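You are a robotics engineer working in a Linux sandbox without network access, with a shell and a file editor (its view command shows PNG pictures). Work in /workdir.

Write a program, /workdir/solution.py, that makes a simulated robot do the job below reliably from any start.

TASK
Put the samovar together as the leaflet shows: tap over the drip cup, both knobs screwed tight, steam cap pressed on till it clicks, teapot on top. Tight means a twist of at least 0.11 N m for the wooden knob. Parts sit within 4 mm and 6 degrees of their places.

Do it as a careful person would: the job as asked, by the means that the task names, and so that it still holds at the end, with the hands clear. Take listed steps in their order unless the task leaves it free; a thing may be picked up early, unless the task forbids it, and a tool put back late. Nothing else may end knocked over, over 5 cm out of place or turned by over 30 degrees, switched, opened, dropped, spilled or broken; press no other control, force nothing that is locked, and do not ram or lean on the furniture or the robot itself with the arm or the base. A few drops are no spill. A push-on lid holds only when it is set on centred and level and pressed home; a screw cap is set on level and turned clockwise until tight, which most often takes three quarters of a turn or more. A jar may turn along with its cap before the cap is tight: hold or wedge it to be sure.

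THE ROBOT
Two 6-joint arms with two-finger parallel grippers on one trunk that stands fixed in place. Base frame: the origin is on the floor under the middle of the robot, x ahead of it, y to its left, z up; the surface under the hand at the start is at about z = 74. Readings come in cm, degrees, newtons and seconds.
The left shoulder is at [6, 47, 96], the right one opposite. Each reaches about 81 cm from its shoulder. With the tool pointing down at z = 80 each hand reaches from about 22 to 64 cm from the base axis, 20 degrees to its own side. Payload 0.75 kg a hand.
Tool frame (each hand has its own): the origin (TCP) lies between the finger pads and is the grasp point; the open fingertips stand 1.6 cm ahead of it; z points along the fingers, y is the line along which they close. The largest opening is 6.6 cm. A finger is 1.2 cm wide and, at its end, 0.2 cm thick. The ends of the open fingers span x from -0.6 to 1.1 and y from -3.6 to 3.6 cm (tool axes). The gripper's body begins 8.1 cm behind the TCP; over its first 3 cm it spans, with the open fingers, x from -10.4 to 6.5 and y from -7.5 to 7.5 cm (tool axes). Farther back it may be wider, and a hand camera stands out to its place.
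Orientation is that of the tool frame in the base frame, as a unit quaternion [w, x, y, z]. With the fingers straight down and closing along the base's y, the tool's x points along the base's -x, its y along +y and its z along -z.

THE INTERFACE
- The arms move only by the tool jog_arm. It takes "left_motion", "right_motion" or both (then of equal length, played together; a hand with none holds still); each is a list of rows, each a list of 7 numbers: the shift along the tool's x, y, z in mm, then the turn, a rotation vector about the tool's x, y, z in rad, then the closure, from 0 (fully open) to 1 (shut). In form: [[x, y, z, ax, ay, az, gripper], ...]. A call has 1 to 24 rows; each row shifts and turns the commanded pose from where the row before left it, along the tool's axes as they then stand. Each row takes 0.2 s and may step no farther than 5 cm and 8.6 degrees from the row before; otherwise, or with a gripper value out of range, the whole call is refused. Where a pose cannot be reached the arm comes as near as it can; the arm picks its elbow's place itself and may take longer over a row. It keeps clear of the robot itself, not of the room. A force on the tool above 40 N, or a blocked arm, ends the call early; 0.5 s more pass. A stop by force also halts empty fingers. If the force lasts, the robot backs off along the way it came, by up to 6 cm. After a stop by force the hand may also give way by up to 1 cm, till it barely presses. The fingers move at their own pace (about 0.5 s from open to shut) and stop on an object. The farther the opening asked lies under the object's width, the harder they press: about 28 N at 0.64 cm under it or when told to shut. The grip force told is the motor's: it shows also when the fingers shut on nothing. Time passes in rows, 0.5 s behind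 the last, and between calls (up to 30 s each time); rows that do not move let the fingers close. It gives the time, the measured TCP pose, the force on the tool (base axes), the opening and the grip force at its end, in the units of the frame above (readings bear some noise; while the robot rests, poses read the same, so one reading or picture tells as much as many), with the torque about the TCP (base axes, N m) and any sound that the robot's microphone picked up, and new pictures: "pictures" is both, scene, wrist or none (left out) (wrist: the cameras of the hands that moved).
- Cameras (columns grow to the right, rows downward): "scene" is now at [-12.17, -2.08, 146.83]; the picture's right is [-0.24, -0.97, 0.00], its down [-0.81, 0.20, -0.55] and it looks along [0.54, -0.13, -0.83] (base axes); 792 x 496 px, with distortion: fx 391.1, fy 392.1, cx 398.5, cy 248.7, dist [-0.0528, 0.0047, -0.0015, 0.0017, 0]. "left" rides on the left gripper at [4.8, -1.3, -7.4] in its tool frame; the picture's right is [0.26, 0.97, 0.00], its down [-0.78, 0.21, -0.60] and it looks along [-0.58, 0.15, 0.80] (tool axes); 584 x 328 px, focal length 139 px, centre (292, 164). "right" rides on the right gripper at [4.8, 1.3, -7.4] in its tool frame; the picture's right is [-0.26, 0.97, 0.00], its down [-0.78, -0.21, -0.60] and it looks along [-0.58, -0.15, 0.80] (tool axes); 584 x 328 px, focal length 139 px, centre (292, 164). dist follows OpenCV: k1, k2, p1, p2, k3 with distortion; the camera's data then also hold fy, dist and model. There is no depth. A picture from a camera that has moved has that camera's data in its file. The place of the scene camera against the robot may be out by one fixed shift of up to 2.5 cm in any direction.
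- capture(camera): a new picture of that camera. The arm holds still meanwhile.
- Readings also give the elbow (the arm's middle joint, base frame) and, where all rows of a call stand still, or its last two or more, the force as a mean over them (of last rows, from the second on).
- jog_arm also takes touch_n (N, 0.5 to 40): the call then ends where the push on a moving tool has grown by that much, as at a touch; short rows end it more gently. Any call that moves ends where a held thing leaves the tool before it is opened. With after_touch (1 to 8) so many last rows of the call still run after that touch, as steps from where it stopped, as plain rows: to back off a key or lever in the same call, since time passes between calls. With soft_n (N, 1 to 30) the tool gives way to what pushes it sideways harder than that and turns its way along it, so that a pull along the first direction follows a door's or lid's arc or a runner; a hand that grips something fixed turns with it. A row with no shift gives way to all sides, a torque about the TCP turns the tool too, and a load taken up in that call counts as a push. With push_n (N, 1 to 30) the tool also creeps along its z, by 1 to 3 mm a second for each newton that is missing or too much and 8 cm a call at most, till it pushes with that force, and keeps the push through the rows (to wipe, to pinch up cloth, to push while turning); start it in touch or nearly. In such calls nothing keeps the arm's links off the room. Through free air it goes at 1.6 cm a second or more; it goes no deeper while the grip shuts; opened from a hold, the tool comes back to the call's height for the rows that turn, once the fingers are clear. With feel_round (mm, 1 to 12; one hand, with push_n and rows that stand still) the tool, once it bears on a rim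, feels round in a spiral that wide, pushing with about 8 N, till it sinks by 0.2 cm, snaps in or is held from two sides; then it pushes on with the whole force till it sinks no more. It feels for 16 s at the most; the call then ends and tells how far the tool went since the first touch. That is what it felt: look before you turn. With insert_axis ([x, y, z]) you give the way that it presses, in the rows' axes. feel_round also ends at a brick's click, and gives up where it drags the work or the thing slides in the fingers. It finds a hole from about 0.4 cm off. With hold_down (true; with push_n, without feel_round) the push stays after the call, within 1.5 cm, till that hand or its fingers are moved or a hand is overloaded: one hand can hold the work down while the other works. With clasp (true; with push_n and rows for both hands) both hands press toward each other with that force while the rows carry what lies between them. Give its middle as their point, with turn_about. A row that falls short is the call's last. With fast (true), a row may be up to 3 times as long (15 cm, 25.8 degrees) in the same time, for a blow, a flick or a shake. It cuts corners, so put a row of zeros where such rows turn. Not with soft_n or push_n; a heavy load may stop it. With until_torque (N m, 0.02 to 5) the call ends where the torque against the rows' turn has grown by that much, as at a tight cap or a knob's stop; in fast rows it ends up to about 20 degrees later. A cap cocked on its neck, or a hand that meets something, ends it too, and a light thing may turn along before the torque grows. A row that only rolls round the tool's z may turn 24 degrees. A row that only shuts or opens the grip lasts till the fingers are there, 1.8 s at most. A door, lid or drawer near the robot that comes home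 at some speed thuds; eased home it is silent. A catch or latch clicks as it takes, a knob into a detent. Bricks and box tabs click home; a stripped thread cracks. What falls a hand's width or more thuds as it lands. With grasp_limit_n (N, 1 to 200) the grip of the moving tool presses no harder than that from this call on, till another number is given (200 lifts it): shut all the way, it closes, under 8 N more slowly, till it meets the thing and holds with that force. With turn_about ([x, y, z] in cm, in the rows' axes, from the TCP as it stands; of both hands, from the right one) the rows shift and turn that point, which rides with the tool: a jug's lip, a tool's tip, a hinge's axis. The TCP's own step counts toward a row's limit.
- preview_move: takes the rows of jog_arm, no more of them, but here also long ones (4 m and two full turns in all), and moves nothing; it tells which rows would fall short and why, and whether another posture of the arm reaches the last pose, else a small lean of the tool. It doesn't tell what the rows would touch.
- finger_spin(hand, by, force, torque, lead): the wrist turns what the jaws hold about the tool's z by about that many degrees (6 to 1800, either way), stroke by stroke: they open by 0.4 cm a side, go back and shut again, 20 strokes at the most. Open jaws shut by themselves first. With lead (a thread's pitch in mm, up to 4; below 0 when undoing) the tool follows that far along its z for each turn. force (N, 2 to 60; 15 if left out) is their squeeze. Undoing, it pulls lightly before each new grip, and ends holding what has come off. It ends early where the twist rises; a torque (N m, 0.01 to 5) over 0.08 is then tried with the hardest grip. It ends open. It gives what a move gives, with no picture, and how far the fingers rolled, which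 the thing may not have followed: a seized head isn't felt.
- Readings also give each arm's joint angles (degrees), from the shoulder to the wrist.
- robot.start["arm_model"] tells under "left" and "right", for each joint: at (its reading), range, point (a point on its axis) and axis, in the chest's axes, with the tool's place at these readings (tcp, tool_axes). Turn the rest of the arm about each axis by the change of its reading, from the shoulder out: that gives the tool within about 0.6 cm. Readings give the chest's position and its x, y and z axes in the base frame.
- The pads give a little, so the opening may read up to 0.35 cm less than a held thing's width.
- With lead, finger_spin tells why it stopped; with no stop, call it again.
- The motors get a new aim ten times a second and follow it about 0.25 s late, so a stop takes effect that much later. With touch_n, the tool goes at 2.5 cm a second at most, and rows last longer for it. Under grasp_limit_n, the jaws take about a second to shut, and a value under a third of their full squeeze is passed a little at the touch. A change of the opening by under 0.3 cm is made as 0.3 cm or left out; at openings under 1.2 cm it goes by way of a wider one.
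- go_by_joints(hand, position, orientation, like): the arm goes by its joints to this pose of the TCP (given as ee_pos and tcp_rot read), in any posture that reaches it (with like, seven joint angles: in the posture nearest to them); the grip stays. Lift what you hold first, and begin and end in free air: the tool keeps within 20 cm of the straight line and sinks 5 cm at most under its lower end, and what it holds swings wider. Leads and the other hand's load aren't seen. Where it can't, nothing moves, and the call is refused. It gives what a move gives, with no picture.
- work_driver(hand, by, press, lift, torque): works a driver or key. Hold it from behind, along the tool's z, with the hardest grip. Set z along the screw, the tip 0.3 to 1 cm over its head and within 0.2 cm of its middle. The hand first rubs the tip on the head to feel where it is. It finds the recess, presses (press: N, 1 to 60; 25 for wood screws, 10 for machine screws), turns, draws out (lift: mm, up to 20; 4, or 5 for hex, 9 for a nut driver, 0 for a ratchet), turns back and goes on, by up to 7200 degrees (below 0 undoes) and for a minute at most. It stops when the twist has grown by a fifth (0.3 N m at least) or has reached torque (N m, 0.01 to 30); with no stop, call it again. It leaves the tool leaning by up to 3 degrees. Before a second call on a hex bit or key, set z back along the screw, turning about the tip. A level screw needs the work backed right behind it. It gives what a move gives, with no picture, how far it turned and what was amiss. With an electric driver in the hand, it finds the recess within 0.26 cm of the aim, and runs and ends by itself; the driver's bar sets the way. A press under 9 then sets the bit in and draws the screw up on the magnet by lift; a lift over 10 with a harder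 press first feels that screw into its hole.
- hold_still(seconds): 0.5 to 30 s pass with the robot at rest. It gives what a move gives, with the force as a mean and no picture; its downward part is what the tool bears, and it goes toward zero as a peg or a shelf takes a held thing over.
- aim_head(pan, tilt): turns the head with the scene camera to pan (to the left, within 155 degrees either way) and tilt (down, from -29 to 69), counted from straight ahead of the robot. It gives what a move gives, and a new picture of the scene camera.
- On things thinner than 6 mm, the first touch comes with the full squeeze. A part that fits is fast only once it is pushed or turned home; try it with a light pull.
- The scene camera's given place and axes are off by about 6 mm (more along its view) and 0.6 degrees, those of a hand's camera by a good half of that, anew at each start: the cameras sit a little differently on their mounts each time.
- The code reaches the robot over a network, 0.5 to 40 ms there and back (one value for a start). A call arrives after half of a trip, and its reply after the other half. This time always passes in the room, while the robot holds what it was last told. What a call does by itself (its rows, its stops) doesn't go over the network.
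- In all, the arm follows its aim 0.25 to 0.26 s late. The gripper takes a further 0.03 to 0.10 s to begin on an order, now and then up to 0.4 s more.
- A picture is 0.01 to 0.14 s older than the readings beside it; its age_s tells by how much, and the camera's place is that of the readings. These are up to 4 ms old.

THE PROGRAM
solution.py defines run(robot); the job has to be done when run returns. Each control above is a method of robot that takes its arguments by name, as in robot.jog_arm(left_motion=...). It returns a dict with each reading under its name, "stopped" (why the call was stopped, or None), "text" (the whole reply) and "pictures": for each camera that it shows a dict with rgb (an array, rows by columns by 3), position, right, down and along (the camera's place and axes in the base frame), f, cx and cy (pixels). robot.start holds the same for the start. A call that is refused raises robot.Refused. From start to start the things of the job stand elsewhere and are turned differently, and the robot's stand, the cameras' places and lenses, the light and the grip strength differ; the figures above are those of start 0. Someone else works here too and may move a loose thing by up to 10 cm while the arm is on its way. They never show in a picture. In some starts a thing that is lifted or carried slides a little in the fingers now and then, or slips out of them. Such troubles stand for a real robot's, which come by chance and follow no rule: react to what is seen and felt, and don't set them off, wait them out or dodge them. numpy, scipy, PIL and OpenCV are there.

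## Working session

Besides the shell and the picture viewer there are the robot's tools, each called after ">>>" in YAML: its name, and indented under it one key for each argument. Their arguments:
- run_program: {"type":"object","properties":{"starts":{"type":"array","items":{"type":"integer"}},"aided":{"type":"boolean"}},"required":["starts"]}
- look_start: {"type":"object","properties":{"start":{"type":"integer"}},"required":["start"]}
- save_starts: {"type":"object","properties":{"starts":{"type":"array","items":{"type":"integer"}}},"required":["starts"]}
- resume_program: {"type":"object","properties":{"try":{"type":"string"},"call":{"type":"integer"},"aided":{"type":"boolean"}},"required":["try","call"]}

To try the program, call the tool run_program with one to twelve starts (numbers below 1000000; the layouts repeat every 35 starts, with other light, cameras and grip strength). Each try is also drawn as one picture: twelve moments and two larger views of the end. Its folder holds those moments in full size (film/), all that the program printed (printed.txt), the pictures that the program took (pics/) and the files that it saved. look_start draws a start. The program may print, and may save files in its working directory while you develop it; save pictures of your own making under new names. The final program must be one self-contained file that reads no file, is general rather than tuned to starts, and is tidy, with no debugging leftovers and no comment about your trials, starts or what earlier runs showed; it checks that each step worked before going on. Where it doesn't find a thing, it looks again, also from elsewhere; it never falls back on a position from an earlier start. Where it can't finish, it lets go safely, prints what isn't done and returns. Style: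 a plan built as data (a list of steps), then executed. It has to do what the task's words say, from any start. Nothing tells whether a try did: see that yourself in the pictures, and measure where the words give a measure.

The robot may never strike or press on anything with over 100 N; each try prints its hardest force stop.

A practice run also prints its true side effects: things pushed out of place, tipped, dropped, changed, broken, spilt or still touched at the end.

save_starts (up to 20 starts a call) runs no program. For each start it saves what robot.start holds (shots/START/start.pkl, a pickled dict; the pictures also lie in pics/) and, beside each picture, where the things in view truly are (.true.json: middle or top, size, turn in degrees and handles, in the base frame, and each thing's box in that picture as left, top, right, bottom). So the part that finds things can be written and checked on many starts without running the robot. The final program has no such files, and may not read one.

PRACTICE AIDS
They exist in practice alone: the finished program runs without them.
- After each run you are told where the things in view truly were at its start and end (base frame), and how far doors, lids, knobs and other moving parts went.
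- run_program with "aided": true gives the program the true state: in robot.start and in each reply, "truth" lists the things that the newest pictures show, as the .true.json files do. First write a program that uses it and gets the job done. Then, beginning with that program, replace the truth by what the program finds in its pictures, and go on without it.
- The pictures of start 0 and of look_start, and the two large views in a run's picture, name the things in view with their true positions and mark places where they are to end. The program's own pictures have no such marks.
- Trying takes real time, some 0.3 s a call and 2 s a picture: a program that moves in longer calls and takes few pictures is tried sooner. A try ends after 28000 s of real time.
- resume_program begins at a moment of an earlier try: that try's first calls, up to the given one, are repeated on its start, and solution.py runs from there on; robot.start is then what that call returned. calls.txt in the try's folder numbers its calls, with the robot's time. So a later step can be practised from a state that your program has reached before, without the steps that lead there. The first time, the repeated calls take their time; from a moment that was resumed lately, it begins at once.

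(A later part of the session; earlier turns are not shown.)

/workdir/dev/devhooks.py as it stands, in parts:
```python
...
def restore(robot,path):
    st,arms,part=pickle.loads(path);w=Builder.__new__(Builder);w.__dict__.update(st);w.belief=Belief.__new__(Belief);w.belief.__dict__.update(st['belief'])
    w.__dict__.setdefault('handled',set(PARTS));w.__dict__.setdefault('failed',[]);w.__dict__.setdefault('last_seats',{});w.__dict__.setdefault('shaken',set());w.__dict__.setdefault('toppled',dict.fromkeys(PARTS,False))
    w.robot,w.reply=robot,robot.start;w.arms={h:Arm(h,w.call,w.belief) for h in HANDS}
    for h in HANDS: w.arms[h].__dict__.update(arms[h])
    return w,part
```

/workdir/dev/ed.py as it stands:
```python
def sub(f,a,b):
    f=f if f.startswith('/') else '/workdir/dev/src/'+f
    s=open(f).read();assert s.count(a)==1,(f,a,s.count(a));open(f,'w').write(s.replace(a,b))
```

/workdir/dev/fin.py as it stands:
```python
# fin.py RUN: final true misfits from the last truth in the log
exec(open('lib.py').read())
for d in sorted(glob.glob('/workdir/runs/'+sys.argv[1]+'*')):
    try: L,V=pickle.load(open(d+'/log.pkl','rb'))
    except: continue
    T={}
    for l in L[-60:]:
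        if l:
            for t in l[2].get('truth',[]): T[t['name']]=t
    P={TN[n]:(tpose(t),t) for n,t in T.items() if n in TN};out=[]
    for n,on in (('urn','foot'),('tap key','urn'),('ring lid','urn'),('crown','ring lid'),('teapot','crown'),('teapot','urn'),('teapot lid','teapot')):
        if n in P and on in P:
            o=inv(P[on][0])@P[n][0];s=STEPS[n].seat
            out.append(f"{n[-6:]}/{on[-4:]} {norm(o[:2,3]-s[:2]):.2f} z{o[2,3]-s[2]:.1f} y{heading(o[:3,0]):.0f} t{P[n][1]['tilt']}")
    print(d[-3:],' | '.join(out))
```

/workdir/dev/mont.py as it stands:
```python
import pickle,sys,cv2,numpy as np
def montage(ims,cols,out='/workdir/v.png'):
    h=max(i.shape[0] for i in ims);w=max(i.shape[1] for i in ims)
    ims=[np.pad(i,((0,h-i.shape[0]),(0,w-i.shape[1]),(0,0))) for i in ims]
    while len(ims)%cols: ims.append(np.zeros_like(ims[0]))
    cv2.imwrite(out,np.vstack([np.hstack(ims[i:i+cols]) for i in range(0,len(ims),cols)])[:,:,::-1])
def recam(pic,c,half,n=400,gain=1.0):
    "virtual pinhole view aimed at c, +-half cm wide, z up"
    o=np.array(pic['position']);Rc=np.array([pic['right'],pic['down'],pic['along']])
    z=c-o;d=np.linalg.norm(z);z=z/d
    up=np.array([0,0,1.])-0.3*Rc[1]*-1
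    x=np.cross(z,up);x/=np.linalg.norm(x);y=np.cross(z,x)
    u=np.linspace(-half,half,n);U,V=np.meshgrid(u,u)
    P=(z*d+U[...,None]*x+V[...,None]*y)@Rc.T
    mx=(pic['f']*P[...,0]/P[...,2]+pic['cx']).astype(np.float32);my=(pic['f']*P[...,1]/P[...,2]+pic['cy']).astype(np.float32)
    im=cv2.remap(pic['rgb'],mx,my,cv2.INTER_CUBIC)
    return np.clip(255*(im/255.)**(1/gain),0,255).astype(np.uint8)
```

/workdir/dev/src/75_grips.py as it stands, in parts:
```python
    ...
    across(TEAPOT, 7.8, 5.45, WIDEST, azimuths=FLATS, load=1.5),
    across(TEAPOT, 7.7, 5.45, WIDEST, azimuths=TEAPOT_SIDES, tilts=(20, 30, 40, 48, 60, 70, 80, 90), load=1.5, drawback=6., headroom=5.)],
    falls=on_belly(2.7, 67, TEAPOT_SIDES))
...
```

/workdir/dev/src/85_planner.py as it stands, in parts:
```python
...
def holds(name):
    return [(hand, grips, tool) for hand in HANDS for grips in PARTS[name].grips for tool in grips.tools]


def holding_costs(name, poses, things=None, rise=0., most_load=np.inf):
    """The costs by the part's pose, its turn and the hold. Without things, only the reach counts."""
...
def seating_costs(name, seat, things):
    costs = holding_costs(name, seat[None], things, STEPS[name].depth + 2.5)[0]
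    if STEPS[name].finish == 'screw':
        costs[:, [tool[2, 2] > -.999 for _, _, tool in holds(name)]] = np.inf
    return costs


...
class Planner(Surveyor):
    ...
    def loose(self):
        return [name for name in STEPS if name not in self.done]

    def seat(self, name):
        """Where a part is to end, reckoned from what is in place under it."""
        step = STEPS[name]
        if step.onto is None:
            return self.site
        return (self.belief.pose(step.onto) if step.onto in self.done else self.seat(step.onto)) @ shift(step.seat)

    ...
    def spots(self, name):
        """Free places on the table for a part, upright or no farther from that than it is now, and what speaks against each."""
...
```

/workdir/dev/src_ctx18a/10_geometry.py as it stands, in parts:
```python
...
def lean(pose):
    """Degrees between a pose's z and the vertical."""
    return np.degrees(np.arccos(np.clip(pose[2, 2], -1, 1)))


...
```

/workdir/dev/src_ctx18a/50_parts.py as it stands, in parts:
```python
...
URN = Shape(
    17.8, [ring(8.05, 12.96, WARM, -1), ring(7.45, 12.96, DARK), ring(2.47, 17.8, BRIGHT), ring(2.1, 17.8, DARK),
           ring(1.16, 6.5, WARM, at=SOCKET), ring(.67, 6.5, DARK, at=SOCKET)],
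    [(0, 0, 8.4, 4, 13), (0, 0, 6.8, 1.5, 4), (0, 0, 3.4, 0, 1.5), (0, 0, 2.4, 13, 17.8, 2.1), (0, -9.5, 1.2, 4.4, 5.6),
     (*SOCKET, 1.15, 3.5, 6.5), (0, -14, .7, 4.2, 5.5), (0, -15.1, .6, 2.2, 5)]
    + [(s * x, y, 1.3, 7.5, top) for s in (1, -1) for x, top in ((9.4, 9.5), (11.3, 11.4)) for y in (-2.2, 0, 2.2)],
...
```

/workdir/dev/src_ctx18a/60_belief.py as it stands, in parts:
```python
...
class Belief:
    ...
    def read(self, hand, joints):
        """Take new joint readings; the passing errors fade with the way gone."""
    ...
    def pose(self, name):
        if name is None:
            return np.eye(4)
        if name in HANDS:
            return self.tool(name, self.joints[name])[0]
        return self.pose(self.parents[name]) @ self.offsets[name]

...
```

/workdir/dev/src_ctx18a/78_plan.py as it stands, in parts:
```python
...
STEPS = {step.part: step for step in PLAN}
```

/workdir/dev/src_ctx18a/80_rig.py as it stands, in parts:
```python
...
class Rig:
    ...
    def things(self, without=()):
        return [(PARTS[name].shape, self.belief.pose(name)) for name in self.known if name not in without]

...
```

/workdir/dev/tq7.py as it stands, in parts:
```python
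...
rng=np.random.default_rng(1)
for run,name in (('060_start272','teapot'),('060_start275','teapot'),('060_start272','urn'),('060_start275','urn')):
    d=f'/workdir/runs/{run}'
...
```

```bash
cd /workdir/dev; sed -i "s/,('060_start272','urn'),('060_start275','urn')/,('060_start268','teapot')/; s/k<8/k<10/" tq7.py; time python3 tq7.py | cut -c1-220
```

```text
060_start272 teapot [ 54. -25.  77.] 162:  | right 18.8 False [ 54. -20.  74.] 0 27 40 | right 1.1 True [37.  2. 98.] 0 30 30
060_start272 teapot [ 43. -33.  77.] 91:  | right 18.6 False [ 52. -30.  74.] 0 27 40 | right 1.0 True [37.  2. 98.] 0 30 30
060_start272 teapot [ 43. -12.  77.] 104:    none
060_start272 teapot [ 40. -26.  77.] -35:  | right 18.5 False [ 49. -33.  74.] 0 37 30 | right 0.9 True [37.  2. 98.] 0 30 30
060_start272 teapot [ 33. -17.  77.] 90:    none
060_start272 teapot [41. 34. 77.] 166:  | left 18.9 False [54. 36. 74.] 0 7 60 | left 0.7 True [37.  2. 98.] 0 20 20
060_start272 teapot [45. 19. 77.] 41:  | left 18.2 False [57. 30. 74.] 0 27 40 | left 0.6 True [37.  2. 98.] 0 20 20
060_start272 teapot [30. 10. 77.] 127:    none
060_start272 teapot [35. 24. 77.] 3:  | left 18.1 False [54. 20. 74.] 0 37 30 | left 0.6 True [37.  2. 98.] 0 20 20
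060_start272 teapot [46. 20. 77.] -111:    none
060_start275 teapot [ 50. -22.  77.] -151:  | right 19.3 False [ 54. -20.  74.] 0 19 48 | right 1.2 True [34.  6. 98.] 0 30 30
060_start275 teapot [51. 26. 77.] -10:  | left 19.7 False [56. 40. 74.] 0 7 60 | left 0.3 True [34.  6. 98.] 0 10 10
060_start275 teapot [ 35. -35.  77.] 52:  | right 18.6 False [ 54. -23.  74.] 0 37 30 | right 1.2 True [34.  6. 98.] 0 30 30
060_start275 teapot [ 51. -15.  77.] -103:  | right 18.9 False [ 52. -14.  74.] 0 37 30 | right 1.2 True [34.  6. 98.] 0 30 30
060_start275 teapot [45. 21. 77.] 167:  | left 21.1 False [57. 30. 74.] 0 27 40 | left 0.3 True [34.  6. 98.] 0 10 10
060_start275 teapot [41. 28. 77.] -28:  | left 18.1 False [49. 36. 74.] 0 27 40 | left 0.3 True [34.  6. 98.] 0 10 10
060_start275 teapot [ 44. -33.  77.] 62:  | right 18.8 False [ 53. -28.  74.] 0 27 40 | right 1.2 True [34.  6. 98.] 0 30 30
060_start275 teapot [50. 27. 77.] 58:  | left 17.9 False [49. 28. 74.] 0 37 30 | left 0.3 True [34.  6. 98.] 0 10 10
060_start275 teapot [ 38. -13.  77.] 69:    none
060_start275 teapot [ 39. -35.  77.] -86:  | right 18.8 False [ 43. -31.  74.] 0 37 30 | right 1.2 True [34.  6. 98.] 0 30 30
060_start268 teapot [ 39. -28.  77.] 48:  | right 18.7 False [ 56. -31.  74.] 0 27 40 | right 0.9 True [38.  0. 98.] 0 30 30
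060_start268 teapot [48. 11. 77.] -25:    none
060_start268 teapot [51.  9. 77.] 112:  | left 19.1 False [52. 21. 74.] 0 37 30 | left 0.9 True [38.  0. 98.] 0 30 30
060_start268 teapot [ 43. -21.  77.] 179:  | right 19.4 False [ 56. -31.  74.] 0 37 30 | right 0.9 True [38.  0. 98.] 0 30 30
060_start268 teapot [ 35. -17.  77.] -154:  | right 19.5 False [ 53. -43.  74.] 0 7 60 | right 1.0 True [38.  0. 98.] 0 30 30
060_start268 teapot [49. 14. 77.] -134:    none
060_start268 teapot [ 33. -15.  77.] -67:  | right 18.6 False [ 53. -28.  74.] 0 37 30 | right 0.9 True [38.  0. 98.] 0 30 30
060_start268 teapot [49. 18. 77.] 35:  | left 19.2 False [52. 29. 74.] 0 19 48 | left 0.9 True [38.  0. 98.] 0 30 30
060_start268 teapot [53. 13. 77.] 0:  | left 35.6 False [56. 34. 77.] 67 23 23 | left 13.3 True [38.  0. 98.] 0 19 48
060_start268 teapot [ 41. -20.  77.] -132:  | right 19.6 False [ 55. -47.  74.] 0 19 48 | right 0.9 True [38.  0. 98.] 0 30 30
real	0m18.042s
user	0m29.117s
sys	0m1.449s
```

```bash
cd /workdir/dev; cat > e_.py <<'E'
from ed import sub
sub('75_grips.py',"tilts=(20, 30, 40, 48, 60, 70, 80, 90), load=1.5","tilts=(20, 30, 40, 48, 56, 70, 85), load=1.5")
E
python3 e_.py; python3 tq7.py | grep -c none; echo > last.py; ./build.sh main.py last.py
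```

```text
8
```

>>> run_program:
  starts: [285,286,287,288,289,290,291,292,293,294,295,296]
  aided: true

```text
start 285: the program ran to its end; ended at 1475 s after 956 calls; force stops 0; side effects: none; picture: runs/062_start285/film.png
truly, at the start (base frame, cm): samovar foot middle [46.5, 1.3, 77.1], turned -85.0 degrees; ash pan middle [26.0, -23.1, 75.0], turned 78.0 degrees; iron grate middle [37.3, -23.8, 75.4], turned -71.0 degrees; samovar urn middle [69.0, 26.7, 82.9], turned 148.0 degrees; ring lid middle [55.6, -19.4, 75.7], turned -99.0 degrees; samovar crown middle [52.2, -39.5, 76.2], turned -47.0 degrees; small teapot middle [36.1, -41.7, 77.9], turned -131.0 degrees; small teapot lid middle [28.4, -3.5, 75.6], turned -112.0 degrees; tap key middle [39.4, 15.4, 77.1], turned -49.0 degrees; wooden knob middle [31.7, 13.0, 75.2], turned -119.0 degrees; wooden knob middle [25.8, -12.1, 75.2], turned -147.0 degrees; steam cap middle [25.5, 24.1, 75.0], turned 178.0 degrees; key block middle [30.0, 36.0, 75.1], turned -90.0 degrees
truly, at the end (base frame, cm): samovar foot middle [32.0, -0.6, 77.1], turned -85.0 degrees; samovar urn middle [34.0, -0.3, 88.3], turned -87.0 degrees; ring lid middle [37.8, -0.3, 93.5], turned -86.0 degrees; samovar crown middle [37.8, -0.1, 97.4], turned 79.0 degrees; small teapot middle [37.5, 0.0, 102.3], turned -86.0 degrees; small teapot lid middle [37.5, 0.1, 107.2], turned -33.0 degrees; tap key middle [25.5, -0.7, 86.7], turned 94.0 degrees; wooden knob middle [37.3, 5.9, 94.6], turned 60.0 degrees; wooden knob middle [38.2, -6.5, 94.6], turned 113.0 degrees; steam cap middle [32.0, -0.7, 93.9], turned -14.0 degrees; key block middle [30.0, 36.0, 75.1], turned -90.0 degrees
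The samovar is put together.

start 286: the program ran to its end; ended at 1297 s after 838 calls; force stops 0; side effects: none; picture: runs/062_start286/film.png
truly, at the start (base frame, cm): samovar foot middle [49.4, 4.0, 77.1], turned -103.0 degrees; ash pan middle [38.9, -8.9, 75.0], turned 88.0 degrees; iron grate middle [40.8, -18.3, 75.4], turned -151.0 degrees; samovar urn middle [58.8, 33.2, 82.9], turned 123.0 degrees; ring lid middle [60.4, -18.4, 75.7], turned -103.0 degrees; samovar crown middle [62.2, -36.6, 76.2], turned -98.0 degrees; small teapot middle [47.0, -47.4, 77.9], turned -55.0 degrees; small teapot lid middle [37.8, -29.5, 75.6], turned 24.0 degrees; tap key middle [31.2, 5.4, 77.1], turned 154.0 degrees; wooden knob middle [32.9, 0.4, 75.2], turned 20.0 degrees; wooden knob middle [35.1, 25.1, 75.2], turned -35.0 degrees; steam cap middle [32.2, -14.3, 75.0], turned -27.0 degrees; key block middle [35.0, 36.0, 75.1], turned -90.0 degrees
truly, at the end (base frame, cm): samovar foot middle [31.6, 10.0, 77.1], turned -133.0 degrees; samovar urn middle [33.1, 8.4, 88.3], turned -133.0 degrees; ring lid middle [35.7, 5.9, 93.5], turned -132.0 degrees; samovar crown middle [35.8, 5.8, 97.4], turned -47.0 degrees; small teapot middle [35.6, 5.8, 102.3], turned -133.0 degrees; small teapot lid middle [35.7, 5.8, 107.2], turned -48.0 degrees; tap key middle [26.8, 14.2, 86.7], turned -134.0 degrees; wooden knob middle [39.8, 10.5, 94.6], turned 56.0 degrees; wooden knob middle [31.5, 1.4, 94.6], turned -20.0 degrees; steam cap middle [31.4, 9.9, 93.9], turned 176.0 degrees; key block middle [35.0, 36.0, 75.1], turned -90.0 degrees
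The samovar is put together.

start 287: the program ran to its end; ended at 624 s after 355 calls; force stops 0; side effects: none; picture: runs/062_start287/film.png
truly, at the start (base frame, cm): samovar foot middle [41.2, 2.4, 77.1], turned -82.0 degrees; ash pan middle [62.0, 2.9, 75.0], turned 79.0 degrees; iron grate middle [36.2, -19.1, 75.4], turned 154.0 degrees; samovar urn middle [50.9, 27.4, 82.9], turned -176.0 degrees; ring lid middle [52.4, -17.2, 75.7], turned -104.0 degrees; samovar crown middle [51.2, -36.5, 76.2], turned -123.0 degrees; small teapot middle [36.3, -41.7, 77.9], turned 112.0 degrees; small teapot lid middle [30.5, -28.4, 75.6], turned 5.0 degrees; tap key middle [42.5, 46.3, 77.1], turned -52.0 degrees; wooden knob middle [28.2, 26.7, 75.2], turned 52.0 degrees; wooden knob middle [33.8, -10.9, 75.2], turned 12.0 degrees; steam cap middle [29.9, 21.0, 75.0], turned 130.0 degrees; key block middle [30.0, 36.0, 75.1], turned -90.0 degrees
truly, at the end (base frame, cm): samovar foot middle [31.0, 0.6, 77.1], turned -81.0 degrees; samovar urn middle [33.2, 1.0, 88.3], turned -81.0 degrees; ring lid middle [52.4, -17.2, 75.7], turned -104.0 degrees; samovar crown middle [51.2, -36.5, 76.2], turned -123.0 degrees; small teapot middle [36.3, -41.7, 77.9], turned 112.0 degrees; small teapot lid middle [30.5, -28.4, 75.6], turned 5.0 degrees; tap key middle [28.5, -2.8, 75.4], turned -9.0 degrees; wooden knob middle [52.2, 47.3, 75.8], turned 94.0 degrees; wooden knob middle [50.1, -48.8, 75.8], turned -79.0 degrees; steam cap middle [29.9, 21.0, 75.0], turned 130.0 degrees; key block middle [30.0, 36.0, 75.1], turned -90.0 degrees
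tap key: the tap key is not where it was left
tap key: no way leads the tap key to its seat
tap key: no way leads the tap key to its seat
tap key: no way leads the tap key to its seat
tap key: no way leads the tap key to its seat
tap key: no way leads the tap key to its seat
tap key: no way leads the tap key to its seat
tap key: no way leads the tap key to its seat
tap key: no way leads the tap key to its seat
tap key: no way leads the tap key to its seat
Not done: tap key, ring lid, first knob, second knob, steam cap, crown, teapot, teapot lid

start 288: the program ran to its end; ended at 570 s after 323 calls; force stops 0; side effects: none; picture: runs/062_start288/film.png
truly, at the start (base frame, cm): samovar foot middle [64.0, 14.4, 77.1], turned 123.0 degrees; ash pan middle [38.7, -34.0, 75.0], turned 58.0 degrees; iron grate middle [43.0, 3.8, 75.4], turned 151.0 degrees; samovar urn middle [69.0, 45.3, 82.9], turned -163.0 degrees; ring lid middle [67.5, -12.2, 75.7], turned 94.0 degrees; samovar crown middle [61.7, -38.5, 76.2], turned 4.0 degrees; small teapot middle [48.7, -38.9, 77.9], turned -90.0 degrees; small teapot lid middle [43.9, -11.9, 75.6], turned 16.0 degrees; tap key middle [49.6, 50.0, 77.1], turned -4.0 degrees; wooden knob middle [32.9, -12.7, 75.2], turned -60.0 degrees; wooden knob middle [42.4, 28.3, 75.2], turned 92.0 degrees; steam cap middle [40.2, -4.5, 75.0], turned 54.0 degrees; key block middle [40.0, 41.0, 75.1], turned -90.0 degrees
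truly, at the end (base frame, cm): samovar foot middle [50.6, 24.8, 77.1], turned 122.0 degrees; ash pan middle [45.5, 21.7, 77.2], turned 15.0 degrees; iron grate middle [45.5, 21.7, 79.8], turned -132.0 degrees; samovar urn middle [69.0, 45.3, 82.9], turned -163.0 degrees; ring lid middle [67.5, -12.2, 75.7], turned 94.0 degrees; samovar crown middle [50.4, -3.3, 76.2], turned 40.0 degrees; small teapot middle [57.8, 52.6, 77.9], turned -127.0 degrees; small teapot lid middle [43.9, -11.9, 75.6], turned 16.0 degrees; tap key middle [49.6, 50.0, 77.1], turned -4.0 degrees; wooden knob middle [36.0, 8.0, 75.8], turned -172.0 degrees; wooden knob middle [52.5, 42.0, 75.8], turned -127.0 degrees; steam cap middle [40.2, -4.5, 75.0], turned 54.0 degrees; key block middle [40.0, 41.0, 75.1], turned -90.0 degrees
urn: no way leads the ring lid to its seat
urn: no way leads the ring lid to its seat
urn: no way leads the ring lid to its seat
urn: no way leads the ring lid to its seat
urn: no way leads the ring lid to its seat
urn: no way leads the ring lid to its seat
urn: no way leads the ring lid to its seat
urn: no way leads the ring lid to its seat
urn: no way leads the ring lid to its seat
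urn: no way leads the ring lid to its seat
Not done: urn, tap key, ring lid, first knob, second knob, steam cap, crown, teapot, teapot lid

start 289: the program ran to its end; ended at 1672 s after 972 calls; force stops 0; side effects: none; picture: runs/062_start289/film.png
truly, at the start (base frame, cm): samovar foot middle [57.5, 12.1, 77.1], turned -89.0 degrees; ash pan middle [40.0, -26.8, 75.0], turned -159.0 degrees; iron grate middle [39.5, -13.5, 75.4], turned -15.0 degrees; samovar urn middle [59.3, 36.2, 82.9], turned 104.0 degrees; ring lid middle [59.9, -11.6, 75.7], turned -167.0 degrees; samovar crown middle [57.3, -29.5, 76.2], turned -125.0 degrees; small teapot middle [37.0, -36.5, 77.9], turned 179.0 degrees; small teapot lid middle [36.6, -3.2, 75.6], turned 154.0 degrees; tap key middle [34.5, 31.7, 77.1], turned -30.0 degrees; wooden knob middle [40.8, 19.5, 75.2], turned 20.0 degrees; wooden knob middle [38.4, 54.3, 75.2], turned 77.0 degrees; steam cap middle [29.5, -9.5, 75.0], turned 27.0 degrees; key block middle [35.0, 41.0, 75.1], turned -90.0 degrees
truly, at the end (base frame, cm): samovar foot middle [31.0, 1.2, 77.1], turned -89.0 degrees; samovar urn middle [33.1, 1.2, 88.3], turned -88.0 degrees; ring lid middle [36.8, 1.3, 93.5], turned -86.0 degrees; samovar crown middle [36.8, 1.3, 97.4], turned -136.0 degrees; small teapot middle [45.4, -36.3, 78.3], turned 160.0 degrees; small teapot lid middle [45.0, 21.8, 75.6], turned -73.0 degrees; tap key middle [24.6, 0.9, 86.7], turned -88.0 degrees; wooden knob middle [37.2, -4.9, 94.6], turned 13.0 degrees; wooden knob middle [36.4, 7.5, 94.6], turned -108.0 degrees; steam cap middle [31.0, 0.9, 93.9], turned 177.0 degrees; key block middle [35.0, 41.0, 75.1], turned -90.0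 degrees
teapot: the right arm was stopped: stopped in row 9 (right hand): the held thing left the tool; the commanded pose is now the measured one
teapot: the teapot has moved
teapot: the teapot has moved
teapot: the teapot has moved
teapot: the teapot has moved
teapot: the teapot does not show where it was
teapot: the teapot has moved
teapot: the teapot has moved
teapot: the teapot has moved
teapot: the teapot has moved
Not done: teapot, teapot lid

start 290: the program ran to its end; ended at 1419 s after 933 calls; force stops 0; side effects: none; picture: runs/062_start290/film.png
truly, at the start (base frame, cm): samovar foot middle [46.8, 6.3, 77.1], turned -96.0 degrees; ash pan middle [26.1, -5.5, 75.0], turned 49.0 degrees; iron grate middle [35.8, -12.2, 75.4], turned 115.0 degrees; samovar urn middle [53.6, 34.0, 82.9], turned -76.0 degrees; ring lid middle [51.6, -13.8, 75.7], turned -91.0 degrees; samovar crown middle [54.7, -31.4, 76.2], turned 55.0 degrees; small teapot middle [32.6, -37.3, 77.9], turned 156.0 degrees; small teapot lid middle [29.7, -21.5, 75.6], turned -82.0 degrees; tap key middle [32.7, 48.9, 77.1], turned -77.0 degrees; wooden knob middle [30.6, 21.9, 75.2], turned -174.0 degrees; wooden knob middle [26.9, 8.8, 75.2], turned -147.0 degrees; steam cap middle [27.4, -13.5, 75.0], turned 129.0 degrees; key block middle [30.0, 41.0, 75.1], turned -90.0 degrees
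truly, at the end (base frame, cm): samovar foot middle [31.7, 4.2, 77.1], turned -110.0 degrees; samovar urn middle [33.8, 3.6, 88.3], turned -111.0 degrees; ring lid middle [37.1, 2.4, 93.5], turned -109.0 degrees; samovar crown middle [37.2, 2.4, 97.4], turned 22.0 degrees; small teapot middle [37.3, 2.4, 102.3], turned -111.0 degrees; small teapot lid middle [37.4, 2.6, 107.2], turned 123.0 degrees; tap key middle [25.8, 6.6, 86.7], turned -110.0 degrees; wooden knob middle [39.1, 8.3, 94.6], turned 38.0 degrees; wooden knob middle [35.1, -3.5, 94.6], turned 78.0 degrees; steam cap middle [31.6, 4.3, 93.9], turned 50.0 degrees; key block middle [30.0, 41.0, 75.1], turned -90.0 degrees
foot: not in sight: foot
ash pan: not in sight: foot
The samovar is put together.

start 291: the program ran to its end; ended at 1387 s after 878 calls; force stops 0; side effects: none; picture: runs/062_start291/film.png
truly, at the start (base frame, cm): samovar foot middle [43.1, -4.0, 77.1], turned -90.0 degrees; ash pan middle [60.7, 1.1, 75.0], turned -16.0 degrees; iron grate middle [36.1, -17.9, 75.4], turned 61.0 degrees; samovar urn middle [54.8, 29.7, 82.9], turned 114.0 degrees; ring lid middle [51.7, -24.7, 75.7], turned 12.0 degrees; samovar crown middle [52.0, -42.2, 76.2], turned -165.0 degrees; small teapot middle [37.5, -52.6, 77.9], turned -65.0 degrees; small teapot lid middle [35.1, -36.6, 75.6], turned -37.0 degrees; tap key middle [30.2, 43.2, 77.1], turned 80.0 degrees; wooden knob middle [30.7, 16.2, 75.2], turned -51.0 degrees; wooden knob middle [25.9, -10.2, 75.2], turned 145.0 degrees; steam cap middle [51.5, 6.6, 75.0], turned 15.0 degrees; key block middle [30.0, 31.0, 75.1], turned -90.0 degrees
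truly, at the end (base frame, cm): samovar foot middle [31.6, 0.2, 77.1], turned -91.0 degrees; samovar urn middle [33.8, 0.1, 88.3], turned -91.0 degrees; ring lid middle [37.5, 0.1, 93.5], turned -93.0 degrees; samovar crown middle [37.5, 0.0, 97.4], turned 168.0 degrees; small teapot middle [37.6, 0.2, 102.3], turned -90.0 degrees; small teapot lid middle [37.7, 0.3, 107.2], turned 159.0 degrees; tap key middle [25.3, 0.2, 86.7], turned 89.0 degrees; wooden knob middle [37.8, 6.2, 94.6], turned 63.0 degrees; wooden knob middle [37.1, -6.1, 94.6], turned 110.0 degrees; steam cap middle [31.7, 0.4, 93.9], turned 86.0 degrees; key block middle [30.0, 31.0, 75.1], turned -90.0 degrees
The samovar is put together.

start 292: the program ran to its end; ended at 1464 s after 945 calls; force stops 0; side effects: none; picture: runs/062_start292/film.png
truly, at the start (base frame, cm): samovar foot middle [45.8, 1.9, 77.1], turned -92.0 degrees; ash pan middle [34.9, -13.5, 75.0], turned 84.0 degrees; iron grate middle [34.5, -28.1, 75.4], turned -99.0 degrees; samovar urn middle [62.9, 28.2, 82.9], turned 143.0 degrees; ring lid middle [50.4, -16.1, 75.7], turned -99.0 degrees; samovar crown middle [53.1, -37.7, 76.2], turned -84.0 degrees; small teapot middle [32.0, -45.6, 77.9], turned -49.0 degrees; small teapot lid middle [25.6, -30.7, 75.6], turned -103.0 degrees; tap key middle [23.8, 40.9, 77.1], turned -166.0 degrees; wooden knob middle [27.4, 11.5, 75.2], turned -160.0 degrees; wooden knob middle [41.5, 35.4, 75.2], turned 56.0 degrees; steam cap middle [32.6, 12.2, 75.0], turned -70.0 degrees; key block middle [30.0, 36.0, 75.1], turned -90.0 degrees
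truly, at the end (base frame, cm): samovar foot middle [31.4, 6.6, 77.1], turned -122.0 degrees; samovar urn middle [33.2, 5.6, 88.3], turned -122.0 degrees; ring lid middle [36.2, 3.6, 93.5], turned -123.0 degrees; samovar crown middle [36.3, 3.7, 97.4], turned -115.0 degrees; small teapot middle [36.4, 3.8, 102.3], turned -122.0 degrees; small teapot lid middle [36.4, 3.6, 107.2], turned 60.0 degrees; tap key middle [26.0, 10.2, 86.7], turned -122.0 degrees; wooden knob middle [32.8, -1.5, 94.6], turned -41.0 degrees; wooden knob middle [39.6, 8.8, 94.6], turned -146.0 degrees; steam cap middle [31.3, 6.8, 93.9], turned 41.0 degrees; key block middle [30.0, 36.0, 75.1], turned -90.0 degrees
ash pan: the ash pan has moved
The samovar is put together.

start 293: the program ran to its end; ended at 1359 s after 842 calls; force stops 0; side effects: none; picture: runs/062_start293/film.png
truly, at the start (base frame, cm): samovar foot middle [53.1, 1.0, 77.1], turned -90.0 degrees; ash pan middle [36.6, -17.9, 75.0], turned -28.0 degrees; iron grate middle [45.3, -18.9, 75.4], turned -88.0 degrees; samovar urn middle [68.6, 28.2, 82.9], turned 158.0 degrees; ring lid middle [61.9, -17.9, 75.7], turned -43.0 degrees; samovar crown middle [65.0, -46.7, 76.2], turned 157.0 degrees; small teapot middle [49.8, -40.3, 77.9], turned -76.0 degrees; small teapot lid middle [38.2, -29.7, 75.6], turned -97.0 degrees; tap key middle [49.0, 43.9, 77.1], turned 40.0 degrees; wooden knob middle [43.3, 13.8, 75.2], turned -56.0 degrees; wooden knob middle [36.4, 6.6, 75.2], turned -133.0 degrees; steam cap middle [33.1, -10.2, 75.0], turned -51.0 degrees; key block middle [40.0, 36.0, 75.1], turned -90.0 degrees
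truly, at the end (base frame, cm): samovar foot middle [33.2, 3.7, 77.1], turned -105.0 degrees; samovar urn middle [35.2, 3.2, 88.3], turned -104.0 degrees; ring lid middle [38.9, 2.3, 93.5], turned -104.0 degrees; samovar crown middle [38.8, 2.3, 97.4], turned -174.0 degrees; small teapot middle [38.9, 2.2, 102.3], turned -106.0 degrees; small teapot lid middle [38.9, 2.2, 107.2], turned 172.0 degrees; tap key middle [26.9, 5.3, 86.7], turned -105.0 degrees; wooden knob middle [40.4, 8.3, 94.6], turned 166.0 degrees; wooden knob middle [37.3, -3.7, 94.6], turned -86.0 degrees; steam cap middle [33.2, 3.7, 93.9], turned -109.0 degrees; key block middle [40.0, 36.0, 75.1], turned -90.0 degrees
foot: the second knob does not show where it was
The samovar is put together.

start 294: the program ran to its end; ended at 1459 s after 910 calls; force stops 0; side effects: none; picture: runs/062_start294/film.png
truly, at the start (base frame, cm): samovar foot middle [38.1, 11.0, 77.1], turned -90.0 degrees; ash pan middle [29.9, -2.9, 75.0], turned -68.0 degrees; iron grate middle [31.7, -13.6, 75.4], turned 68.0 degrees; samovar urn middle [61.2, 35.9, 82.9], turned 148.0 degrees; ring lid middle [48.6, -7.8, 75.7], turned -83.0 degrees; samovar crown middle [48.0, -25.4, 76.2], turned 157.0 degrees; small teapot middle [28.5, -36.4, 77.9], turned -48.0 degrees; small teapot lid middle [20.8, -3.9, 75.6], turned 18.0 degrees; tap key middle [35.1, 52.1, 77.1], turned -88.0 degrees; wooden knob middle [56.3, 12.0, 75.2], turned 180.0 degrees; wooden knob middle [31.3, 31.5, 75.2], turned -166.0 degrees; steam cap middle [32.8, 21.0, 75.0], turned -91.0 degrees; leaflet middle [71.6, -17.9, 87.3], turned -82.0 degrees; key block middle [25.0, 46.0, 75.1], turned -90.0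 degrees
truly, at the end (base frame, cm): samovar foot middle [26.5, 0.8, 77.1], turned -30.0 degrees; samovar urn middle [27.5, 2.6, 88.3], turned -30.0 degrees; ring lid middle [29.2, 5.9, 93.5], turned -33.0 degrees; samovar crown middle [29.3, 5.9, 97.4], turned 113.0 degrees; small teapot middle [29.2, 5.9, 102.3], turned -29.0 degrees; small teapot lid middle [29.1, 6.0, 107.2], turned 109.0 degrees; tap key middle [23.3, -4.7, 86.7], turned 151.0 degrees; wooden knob middle [24.0, 9.3, 94.6], turned 130.0 degrees; wooden knob middle [34.4, 2.6, 94.6], turned 85.0 degrees; steam cap middle [26.1, 1.0, 93.9], turned -92.0 degrees; key block middle [25.0, 46.0, 75.1], turned -90.0 degrees
foot: the foot has moved
The samovar is put together.

start 295: the program ran to its end; ended at 1651 s after 1065 calls; force stops 0; side effects: none; picture: runs/062_start295/film.png
truly, at the start (base frame, cm): samovar foot middle [57.4, -6.5, 77.1], turned 96.0 degrees; ash pan middle [33.2, -36.0, 75.0], turned -160.0 degrees; iron grate middle [34.9, -25.1, 75.4], turned 172.0 degrees; samovar urn middle [45.3, 15.5, 82.9], turned -90.0 degrees; ring lid middle [50.0, -29.0, 75.7], turned -90.0 degrees; samovar crown middle [52.8, -56.3, 76.2], turned 34.0 degrees; small teapot middle [37.0, -45.5, 77.9], turned 0.0 degrees; small teapot lid middle [39.4, -57.6, 75.6], turned 171.0 degrees; tap key middle [36.0, 35.9, 77.1], turned 127.0 degrees; wooden knob middle [34.7, -14.1, 75.2], turned 162.0 degrees; wooden knob middle [29.3, 8.7, 75.2], turned 24.0 degrees; steam cap middle [39.3, -7.9, 75.0], turned -31.0 degrees; key block middle [30.0, 26.0, 75.1], turned -90.0 degrees; leaflet middle [75.8, -43.5, 87.3], turned -74.0 degrees
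truly, at the end (base frame, cm): samovar foot middle [34.2, 2.7, 77.1], turned 96.0 degrees; samovar urn middle [32.0, 2.6, 88.3], turned 96.0 degrees; ring lid middle [28.2, 2.4, 93.5], turned 97.0 degrees; samovar crown middle [28.3, 2.3, 97.4], turned -161.0 degrees; small teapot middle [28.4, 2.8, 102.3], turned 97.0 degrees; small teapot lid middle [28.4, 2.9, 107.2], turned 105.0 degrees; tap key middle [40.4, 3.5, 86.7], turned -85.0 degrees; wooden knob middle [29.0, -3.8, 94.6], turned -90.0 degrees; wooden knob middle [27.4, 8.5, 94.6], turned -97.0 degrees; steam cap middle [33.9, 3.1, 93.9], turned 128.0 degrees; key block middle [30.0, 26.0, 75.1], turned -90.0 degrees
foot: not in sight: ash pan
grate: the right arm was stopped: stopped in row 13 (right hand): the held thing left the tool; the commanded pose is now the measured one
tap key: the left arm was stopped: stopped in row 9 (left hand): the held thing left the tool; the commanded pose is now the measured one
crown: the right arm was stopped: stopped in row 5 (right hand): the held thing left the tool; the commanded pose is now the measured one
The samovar is put together.

start 296: the program ran to its end; ended at 1341 s after 906 calls; force stops 0; side effects: none; picture: runs/062_start296/film.png
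truly, at the start (base frame, cm): samovar foot middle [44.7, 4.9, 77.1], turned -91.0 degrees; ash pan middle [29.8, -11.9, 75.0], turned 64.0 degrees; iron grate middle [33.0, -23.6, 75.4], turned -79.0 degrees; samovar urn middle [54.6, 34.2, 82.9], turned -122.0 degrees; ring lid middle [51.1, -11.7, 75.7], turned -96.0 degrees; samovar crown middle [58.1, -36.7, 76.2], turned 130.0 degrees; small teapot middle [37.4, -41.2, 77.9], turned -22.0 degrees; small teapot lid middle [45.4, -26.5, 75.6], turned -139.0 degrees; tap key middle [31.8, 18.4, 77.1], turned 83.0 degrees; wooden knob middle [27.0, 12.7, 75.2], turned 16.0 degrees; wooden knob middle [25.3, -3.3, 75.2], turned -80.0 degrees; steam cap middle [38.3, -11.0, 75.0], turned -104.0 degrees; key block middle [30.0, 41.0, 75.1], turned -90.0 degrees
truly, at the end (base frame, cm): samovar foot middle [30.9, 5.3, 77.1], turned -105.0 degrees; samovar urn middle [32.9, 4.7, 88.3], turned -105.0 degrees; ring lid middle [36.6, 3.6, 93.5], turned -105.0 degrees; samovar crown middle [36.5, 3.6, 97.4], turned 110.0 degrees; small teapot middle [36.5, 3.6, 102.3], turned -105.0 degrees; small teapot lid middle [36.5, 3.7, 107.2], turned 146.0 degrees; tap key middle [24.8, 6.8, 86.7], turned 75.0 degrees; wooden knob middle [38.2, 9.5, 94.6], turned -121.0 degrees; wooden knob middle [34.9, -2.4, 94.6], turned -102.0 degrees; steam cap middle [31.0, 5.1, 93.9], turned 141.0 degrees; key block middle [30.0, 41.0, 75.1], turned -90.0 degrees
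The samovar is put together.
```

```bash
cd /workdir/dev; python3 fin.py 062 2>&1 | cut -c1-250; grep -E "LEG|SLIDE|TROUBLE|STEP|dragged" /workdir/runs/062_start288/say.txt | cut -c1-200 | head -40
```

```text
285 urn/foot 0.08 z0.0 y-2 t0 | ap key/urn 0.07 z-0.0 y-179 t0 | ng lid/urn 0.20 z-0.0 y1 t0 | crown/ lid 0.20 z-0.0 y165 t0 | teapot/rown 0.34 z0.0 y-165 t0 | teapot/urn 0.33 z15.8 y1 t0 | ot lid/apot 0.06 z-0.1 y53 t0
286 urn/foot 0.17 z-0.0 y-0 t0 | ap key/urn 0.13 z0.0 y-1 t0 | ng lid/urn 0.20 z0.0 y1 t0 | crown/ lid 0.14 z-0.0 y85 t0 | teapot/rown 0.17 z0.0 y-86 t0 | teapot/urn 0.25 z15.8 y-0 t0 | ot lid/apot 0.08 z-0.1 y85 t0
287 urn/foot 0.14 z-0.0 y0 t0 | ap key/urn 2.12 z-9.1 y72 t73 | ng lid/urn 24.33 z-17.8 y-23 t0 | crown/ lid 19.34 z-3.4 y-19 t0 | teapot/rown 15.78 z-3.2 y-125 t0 | teapot/urn 43.34 z-8.6 y-167 t0 | ot lid/apot 14.55 z-7.3 y-107 t0
288 urn/foot 31.63 z-5.4 y75 t0 | ap key/urn 17.26 z-4.2 y159 t0 | ng lid/urn 53.93 z-12.4 y-103 t0 | crown/ lid 19.28 z-3.4 y-54 t0 | teapot/rown 56.43 z-3.2 y-167 t0 | teapot/urn 16.47 z-3.2 y36 t0 | ot lid/apot 66.02 z-7.3 y143 t0
289 urn/foot 0.03 z-0.0 y1 t0 | ap key/urn 0.06 z0.0 y0 t0 | ng lid/urn 0.10 z0.0 y2 t0 | crown/ lid 0.00 z-0.0 y-50 t0 | teapot/rown 40.76 z-19.0 y116 t106 | teapot/urn 40.76 z-3.2 y68 t106 | ot lid/apot 54.48 z17.3 y78 t0
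290 urn/foot 0.12 z-0.0 y-1 t0 | ap key/urn 0.11 z0.0 y1 t0 | ng lid/urn 0.30 z0.0 y2 t0 | crown/ lid 0.10 z-0.0 y131 t0 | teapot/rown 0.12 z0.0 y-133 t0 | teapot/urn 0.21 z15.8 y-0 t0 | ot lid/apot 0.18 z-0.1 y-126 t0
291 urn/foot 0.12 z-0.0 y0 t0 | ap key/urn 0.07 z0.0 y-180 t0 | ng lid/urn 0.12 z0.0 y-2 t0 | crown/ lid 0.10 z-0.0 y-99 t0 | teapot/rown 0.26 z0.0 y102 t0 | teapot/urn 0.21 z15.8 y1 t0 | ot lid/apot 0.11 z-0.1 y-111 t0
292 urn/foot 0.11 z-0.0 y0 t0 | ap key/urn 0.13 z0.0 y0 t0 | ng lid/urn 0.22 z0.0 y-1 t0 | crown/ lid 0.14 z-0.0 y8 t0 | teapot/rown 0.19 z0.0 y-7 t0 | teapot/urn 0.25 z15.8 y0 t0 | ot lid/apot 0.24 z-0.1 y-178 t0
293 urn/foot 0.11 z-0.0 y1 t0 | ap key/urn 0.12 z0.0 y-1 t0 | ng lid/urn 0.02 z0.0 y-0 t0 | crown/ lid 0.10 z-0.0 y-70 t0 | teapot/rown 0.13 z0.0 y68 t0 | teapot/urn 0.05 z15.8 y-2 t0 | ot lid/apot 0.04 z-0.1 y-82 t0
294 urn/foot 0.05 z-0.0 y-0 t0 | ap key/urn 0.03 z0.0 y-179 t0 | ng lid/urn 0.20 z0.0 y-3 t0 | crown/ lid 0.10 z-0.0 y146 t0 | teapot/rown 0.14 z0.0 y-142 t0 | teapot/urn 0.24 z15.8 y1 t0 | ot lid/apot 0.10 z-0.1 y138 t0
295 urn/foot 0.16 z-0.0 y-0 t0 | ap key/urn 0.02 z0.0 y179 t0 | ng lid/urn 0.20 z0.0 y1 t0 | crown/ lid 0.14 z-0.0 y102 t0 | teapot/rown 0.47 z0.0 y-102 t0 | teapot/urn 0.58 z15.8 y1 t0 | ot lid/apot 0.14 z-0.1 y8 t0
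296 urn/foot 0.06 z-0.0 y-0 t0 | ap key/urn 0.11 z0.0 y180 t0 | ng lid/urn 0.12 z0.0 y-0 t0 | crown/ lid 0.10 z-0.0 y-145 t0 | teapot/rown 0.05 z0.0 y145 t0 | teapot/urn 0.09 z15.8 y-0 t0 | ot lid/apot 0.06 z-0.1 y-109 t0
[0] STEP foot t 0.0
[17] LEG ash pan right cost 9.0 False [ 39. -34.  74.] -> [36. -0. 74.] yaw -162 lean 0 tilt 8
[43] LEG first knob left cost 12.1 False [43. 26. 75.] -> [54. 32. 75.] yaw 42 lean 92 tilt 2
[73] LEG first knob left cost 7.3 False [54. 32. 75.] -> [52. 42. 74.] yaw 67 lean 0 tilt 55
[102] LEG second knob right cost 10.7 False [ 32. -11.  75.] -> [36.  8. 74.] yaw 8 lean 0 tilt 45
[132] LEG crown right cost 6.9 False [ 62. -38.  74.] -> [50. -3. 74.] yaw 33 lean 0 tilt 10
[162] LEG teapot right cost 15.2 False [ 49. -38.  74.] -> [43. 13. 74.] yaw 112 lean 0 tilt 40
[193] LEG teapot left cost 6.3 False [43. 13. 74.] -> [57. 53. 74.] yaw -126 lean 0 tilt 0
[221] SLIDE foot left cost 0.4 True [58.8  11.54 73.95] yaw 123 -> [45.   22.   73.95] yaw 123 tilt 20
[245]   dragged [ 0.36 -0.09  0.   -0.04 -0.1  -0.17] TRUE z [74.0, 80.2] c [50.6, 24.8, 77.1] tilt 0 yaw 122.0 belief-err [-0.24  0.23 -0.04]
[245] STEP ash pan t 438.1
[245] LEG ash pan left cost 1.5 True [36. -0. 74.] -> [45. 22. 76.] yaw -43 lean 0 tilt 0
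[280] STEP grate t 500.7
[280] LEG grate left cost 0.7 True [43.  4. 74.] -> [45. 22. 78.] yaw 77 lean 0 tilt 10
[316] STEP urn t 549.7
[316] TROUBLE no way leads the ring lid to its seat
[317] STEP urn t 552.6
[317] TROUBLE no way leads the ring lid to its seat
[320] STEP urn t 559.8
[320] TROUBLE no way leads the ring lid to its seat
[321] STEP urn t 563.1
[321] TROUBLE no way leads the ring lid to its seat
[321] STEP urn t 563.1
[321] TROUBLE no way leads the ring lid to its seat
[322] STEP urn t 563.1
[322] TROUBLE no way leads the ring lid to its seat
[322] STEP urn t 563.1
[322] TROUBLE no way leads the ring lid to its seat
[322] STEP urn t 563.1
[322] TROUBLE no way leads the ring lid to its seat
[323] STEP urn t 563.1
[323] TROUBLE no way leads the ring lid to its seat
[323] STEP urn t 563.1
[323] TROUBLE no way leads the ring lid to its seat
```

View /workdir/runs/062_start288/film.png

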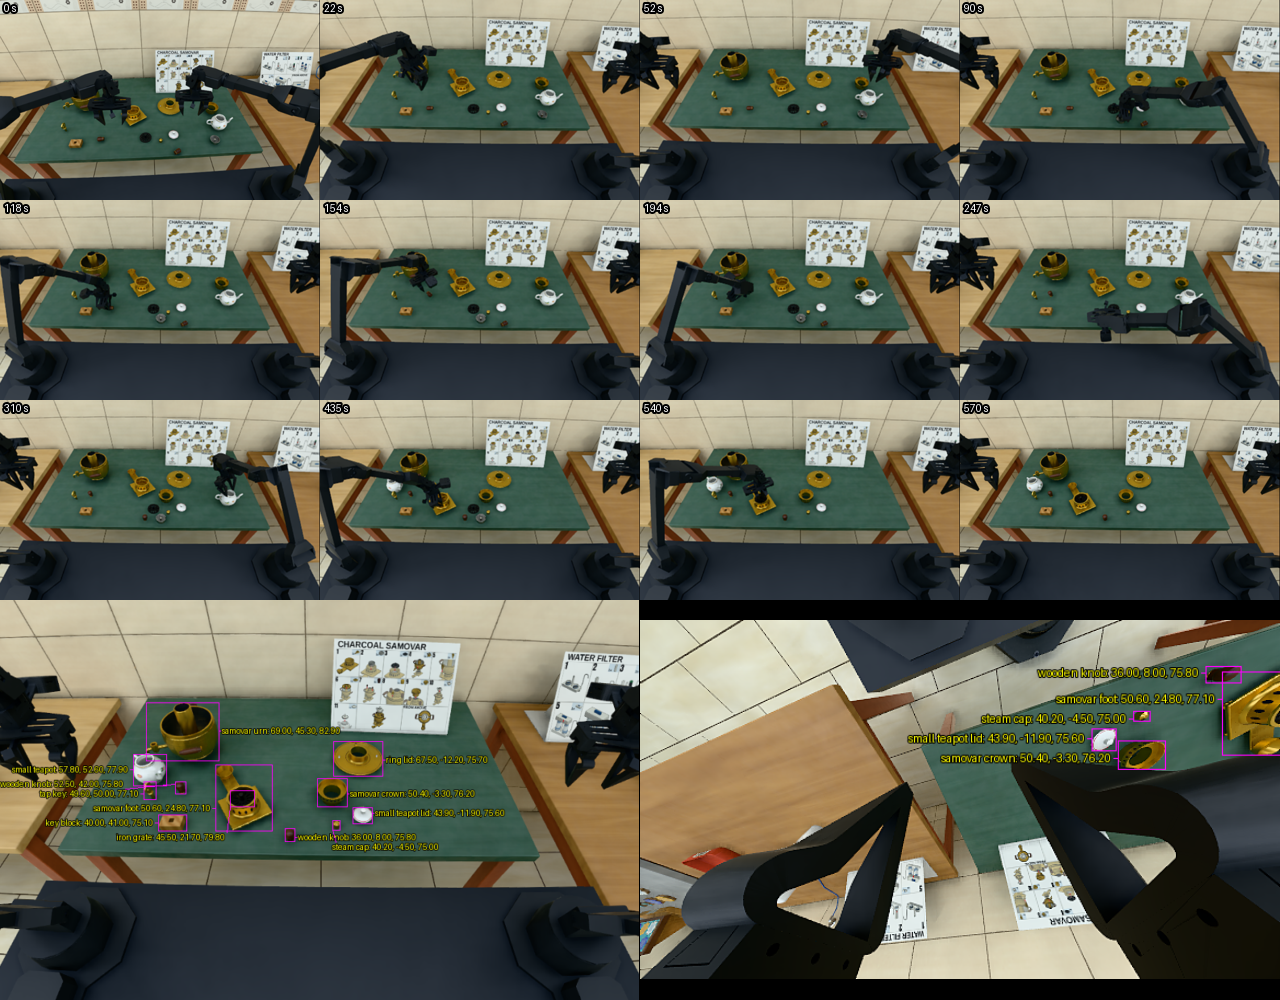

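```bash
cd /workdir/dev; ls /workdir/runs/062_start288/*.pkl; cat > t_.py <<'E'
exec(open('lib.py').read())
class R: start={'left_width':6.6,'right_width':6.6}
w,part=restore(R,open('/workdir/runs/062_start288/ck316.pkl','rb').read())
name='ring lid'
print(w.table.round(), w.belief.pose('leaflet')[:3,3],w.belief.pose(name)[:3,3])
H=holds(name)
for th in (None,w.things([name]),w.things(STEPS)):
    c=holding_costs(name,w.belief.pose(name)[None],th)[0,0];print([(H[k][0],round(180-lean(H[k][2])),c[k].round(1)) for k in np.flatnonzero(np.isfinite(c))])
S,d=w.spots(name);print(len(S))
C=holding_costs(name,S)[:,0];n=len(H)//2
L=np.isfinite(C[:,:n]).any(1);Rr=np.isfinite(C[:,n:]).any(1);print(L.sum(),Rr.sum(),(L&Rr).sum());print(S[L][:,:2,3].round().tolist())
print(np.isfinite(C+c).any(1).sum())
print(seating_costs(name,w.seat(name),w.things(w.loose())+[(URN,w.seat('urn'))]).min())
E
python3 t_.py
```

```text
/workdir/runs/062_start288/ck0.pkl
/workdir/runs/062_start288/ck245.pkl
/workdir/runs/062_start288/ck280.pkl
/workdir/runs/062_start288/ck316.pkl
/workdir/runs/062_start288/ck317.pkl
/workdir/runs/062_start288/ck320.pkl
/workdir/runs/062_start288/ck321.pkl
/workdir/runs/062_start288/ck322.pkl
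/workdir/runs/062_start288/ck323.pkl
/workdir/runs/062_start288/log.pkl
[[101.  -2.]
 [101.  68.]
 [ 97.  69.]
 [ 88.  69.]
 [ 64.  69.]
 [ 53.  69.]
 [ 42.  70.]
 [ 36.  69.]
 [ 33.  69.]
 [ 32.  69.]
 [ 31.  57.]
 [ 31.  45.]
 [ 31.  15.]
 [ 31. -56.]
 [ 32. -57.]
 [ 46. -57.]
 [ 83. -57.]
 [ 94. -57.]
 [ 99. -56.]] [ 92. -24.  74.] [ 67.44 -11.76  74.01]
[('right', 40, np.float64(1.6)), ('right', 48, np.float64(2.1)), ('right', 40, np.float64(2.0)), ('right', 48, np.float64(1.8)), ('right', 48, np.float64(2.0)), ('right', 40, np.float64(1.6)), ('right', 54, np.float64(2.2)), ('right', 48, np.float64(1.9)), ('right', 40, np.float64(2.1))]
[('right', 40, np.float64(1.8)), ('right', 48, np.float64(2.3)), ('right', 40, np.float64(2.0)), ('right', 48, np.float64(1.9)), ('right', 48, np.float64(2.0)), ('right', 40, np.float64(1.7)), ('right', 54, np.float64(2.3)), ('right', 48, np.float64(1.9)), ('right', 40, np.float64(2.1))]
[('right', 40, np.float64(1.6)), ('right', 48, np.float64(2.1)), ('right', 40, np.float64(2.0)), ('right', 48, np.float64(1.9)), ('right', 48, np.float64(2.0)), ('right', 40, np.float64(1.7)), ('right', 54, np.float64(2.3)), ('right', 48, np.float64(1.9)), ('right', 40, np.float64(2.1))]
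230
5 225 0
[[59.0, 10.0], [59.0, 8.0], [59.0, 8.0], [60.0, 10.0], [58.0, 9.0]]
171
0.7573875767496192
```

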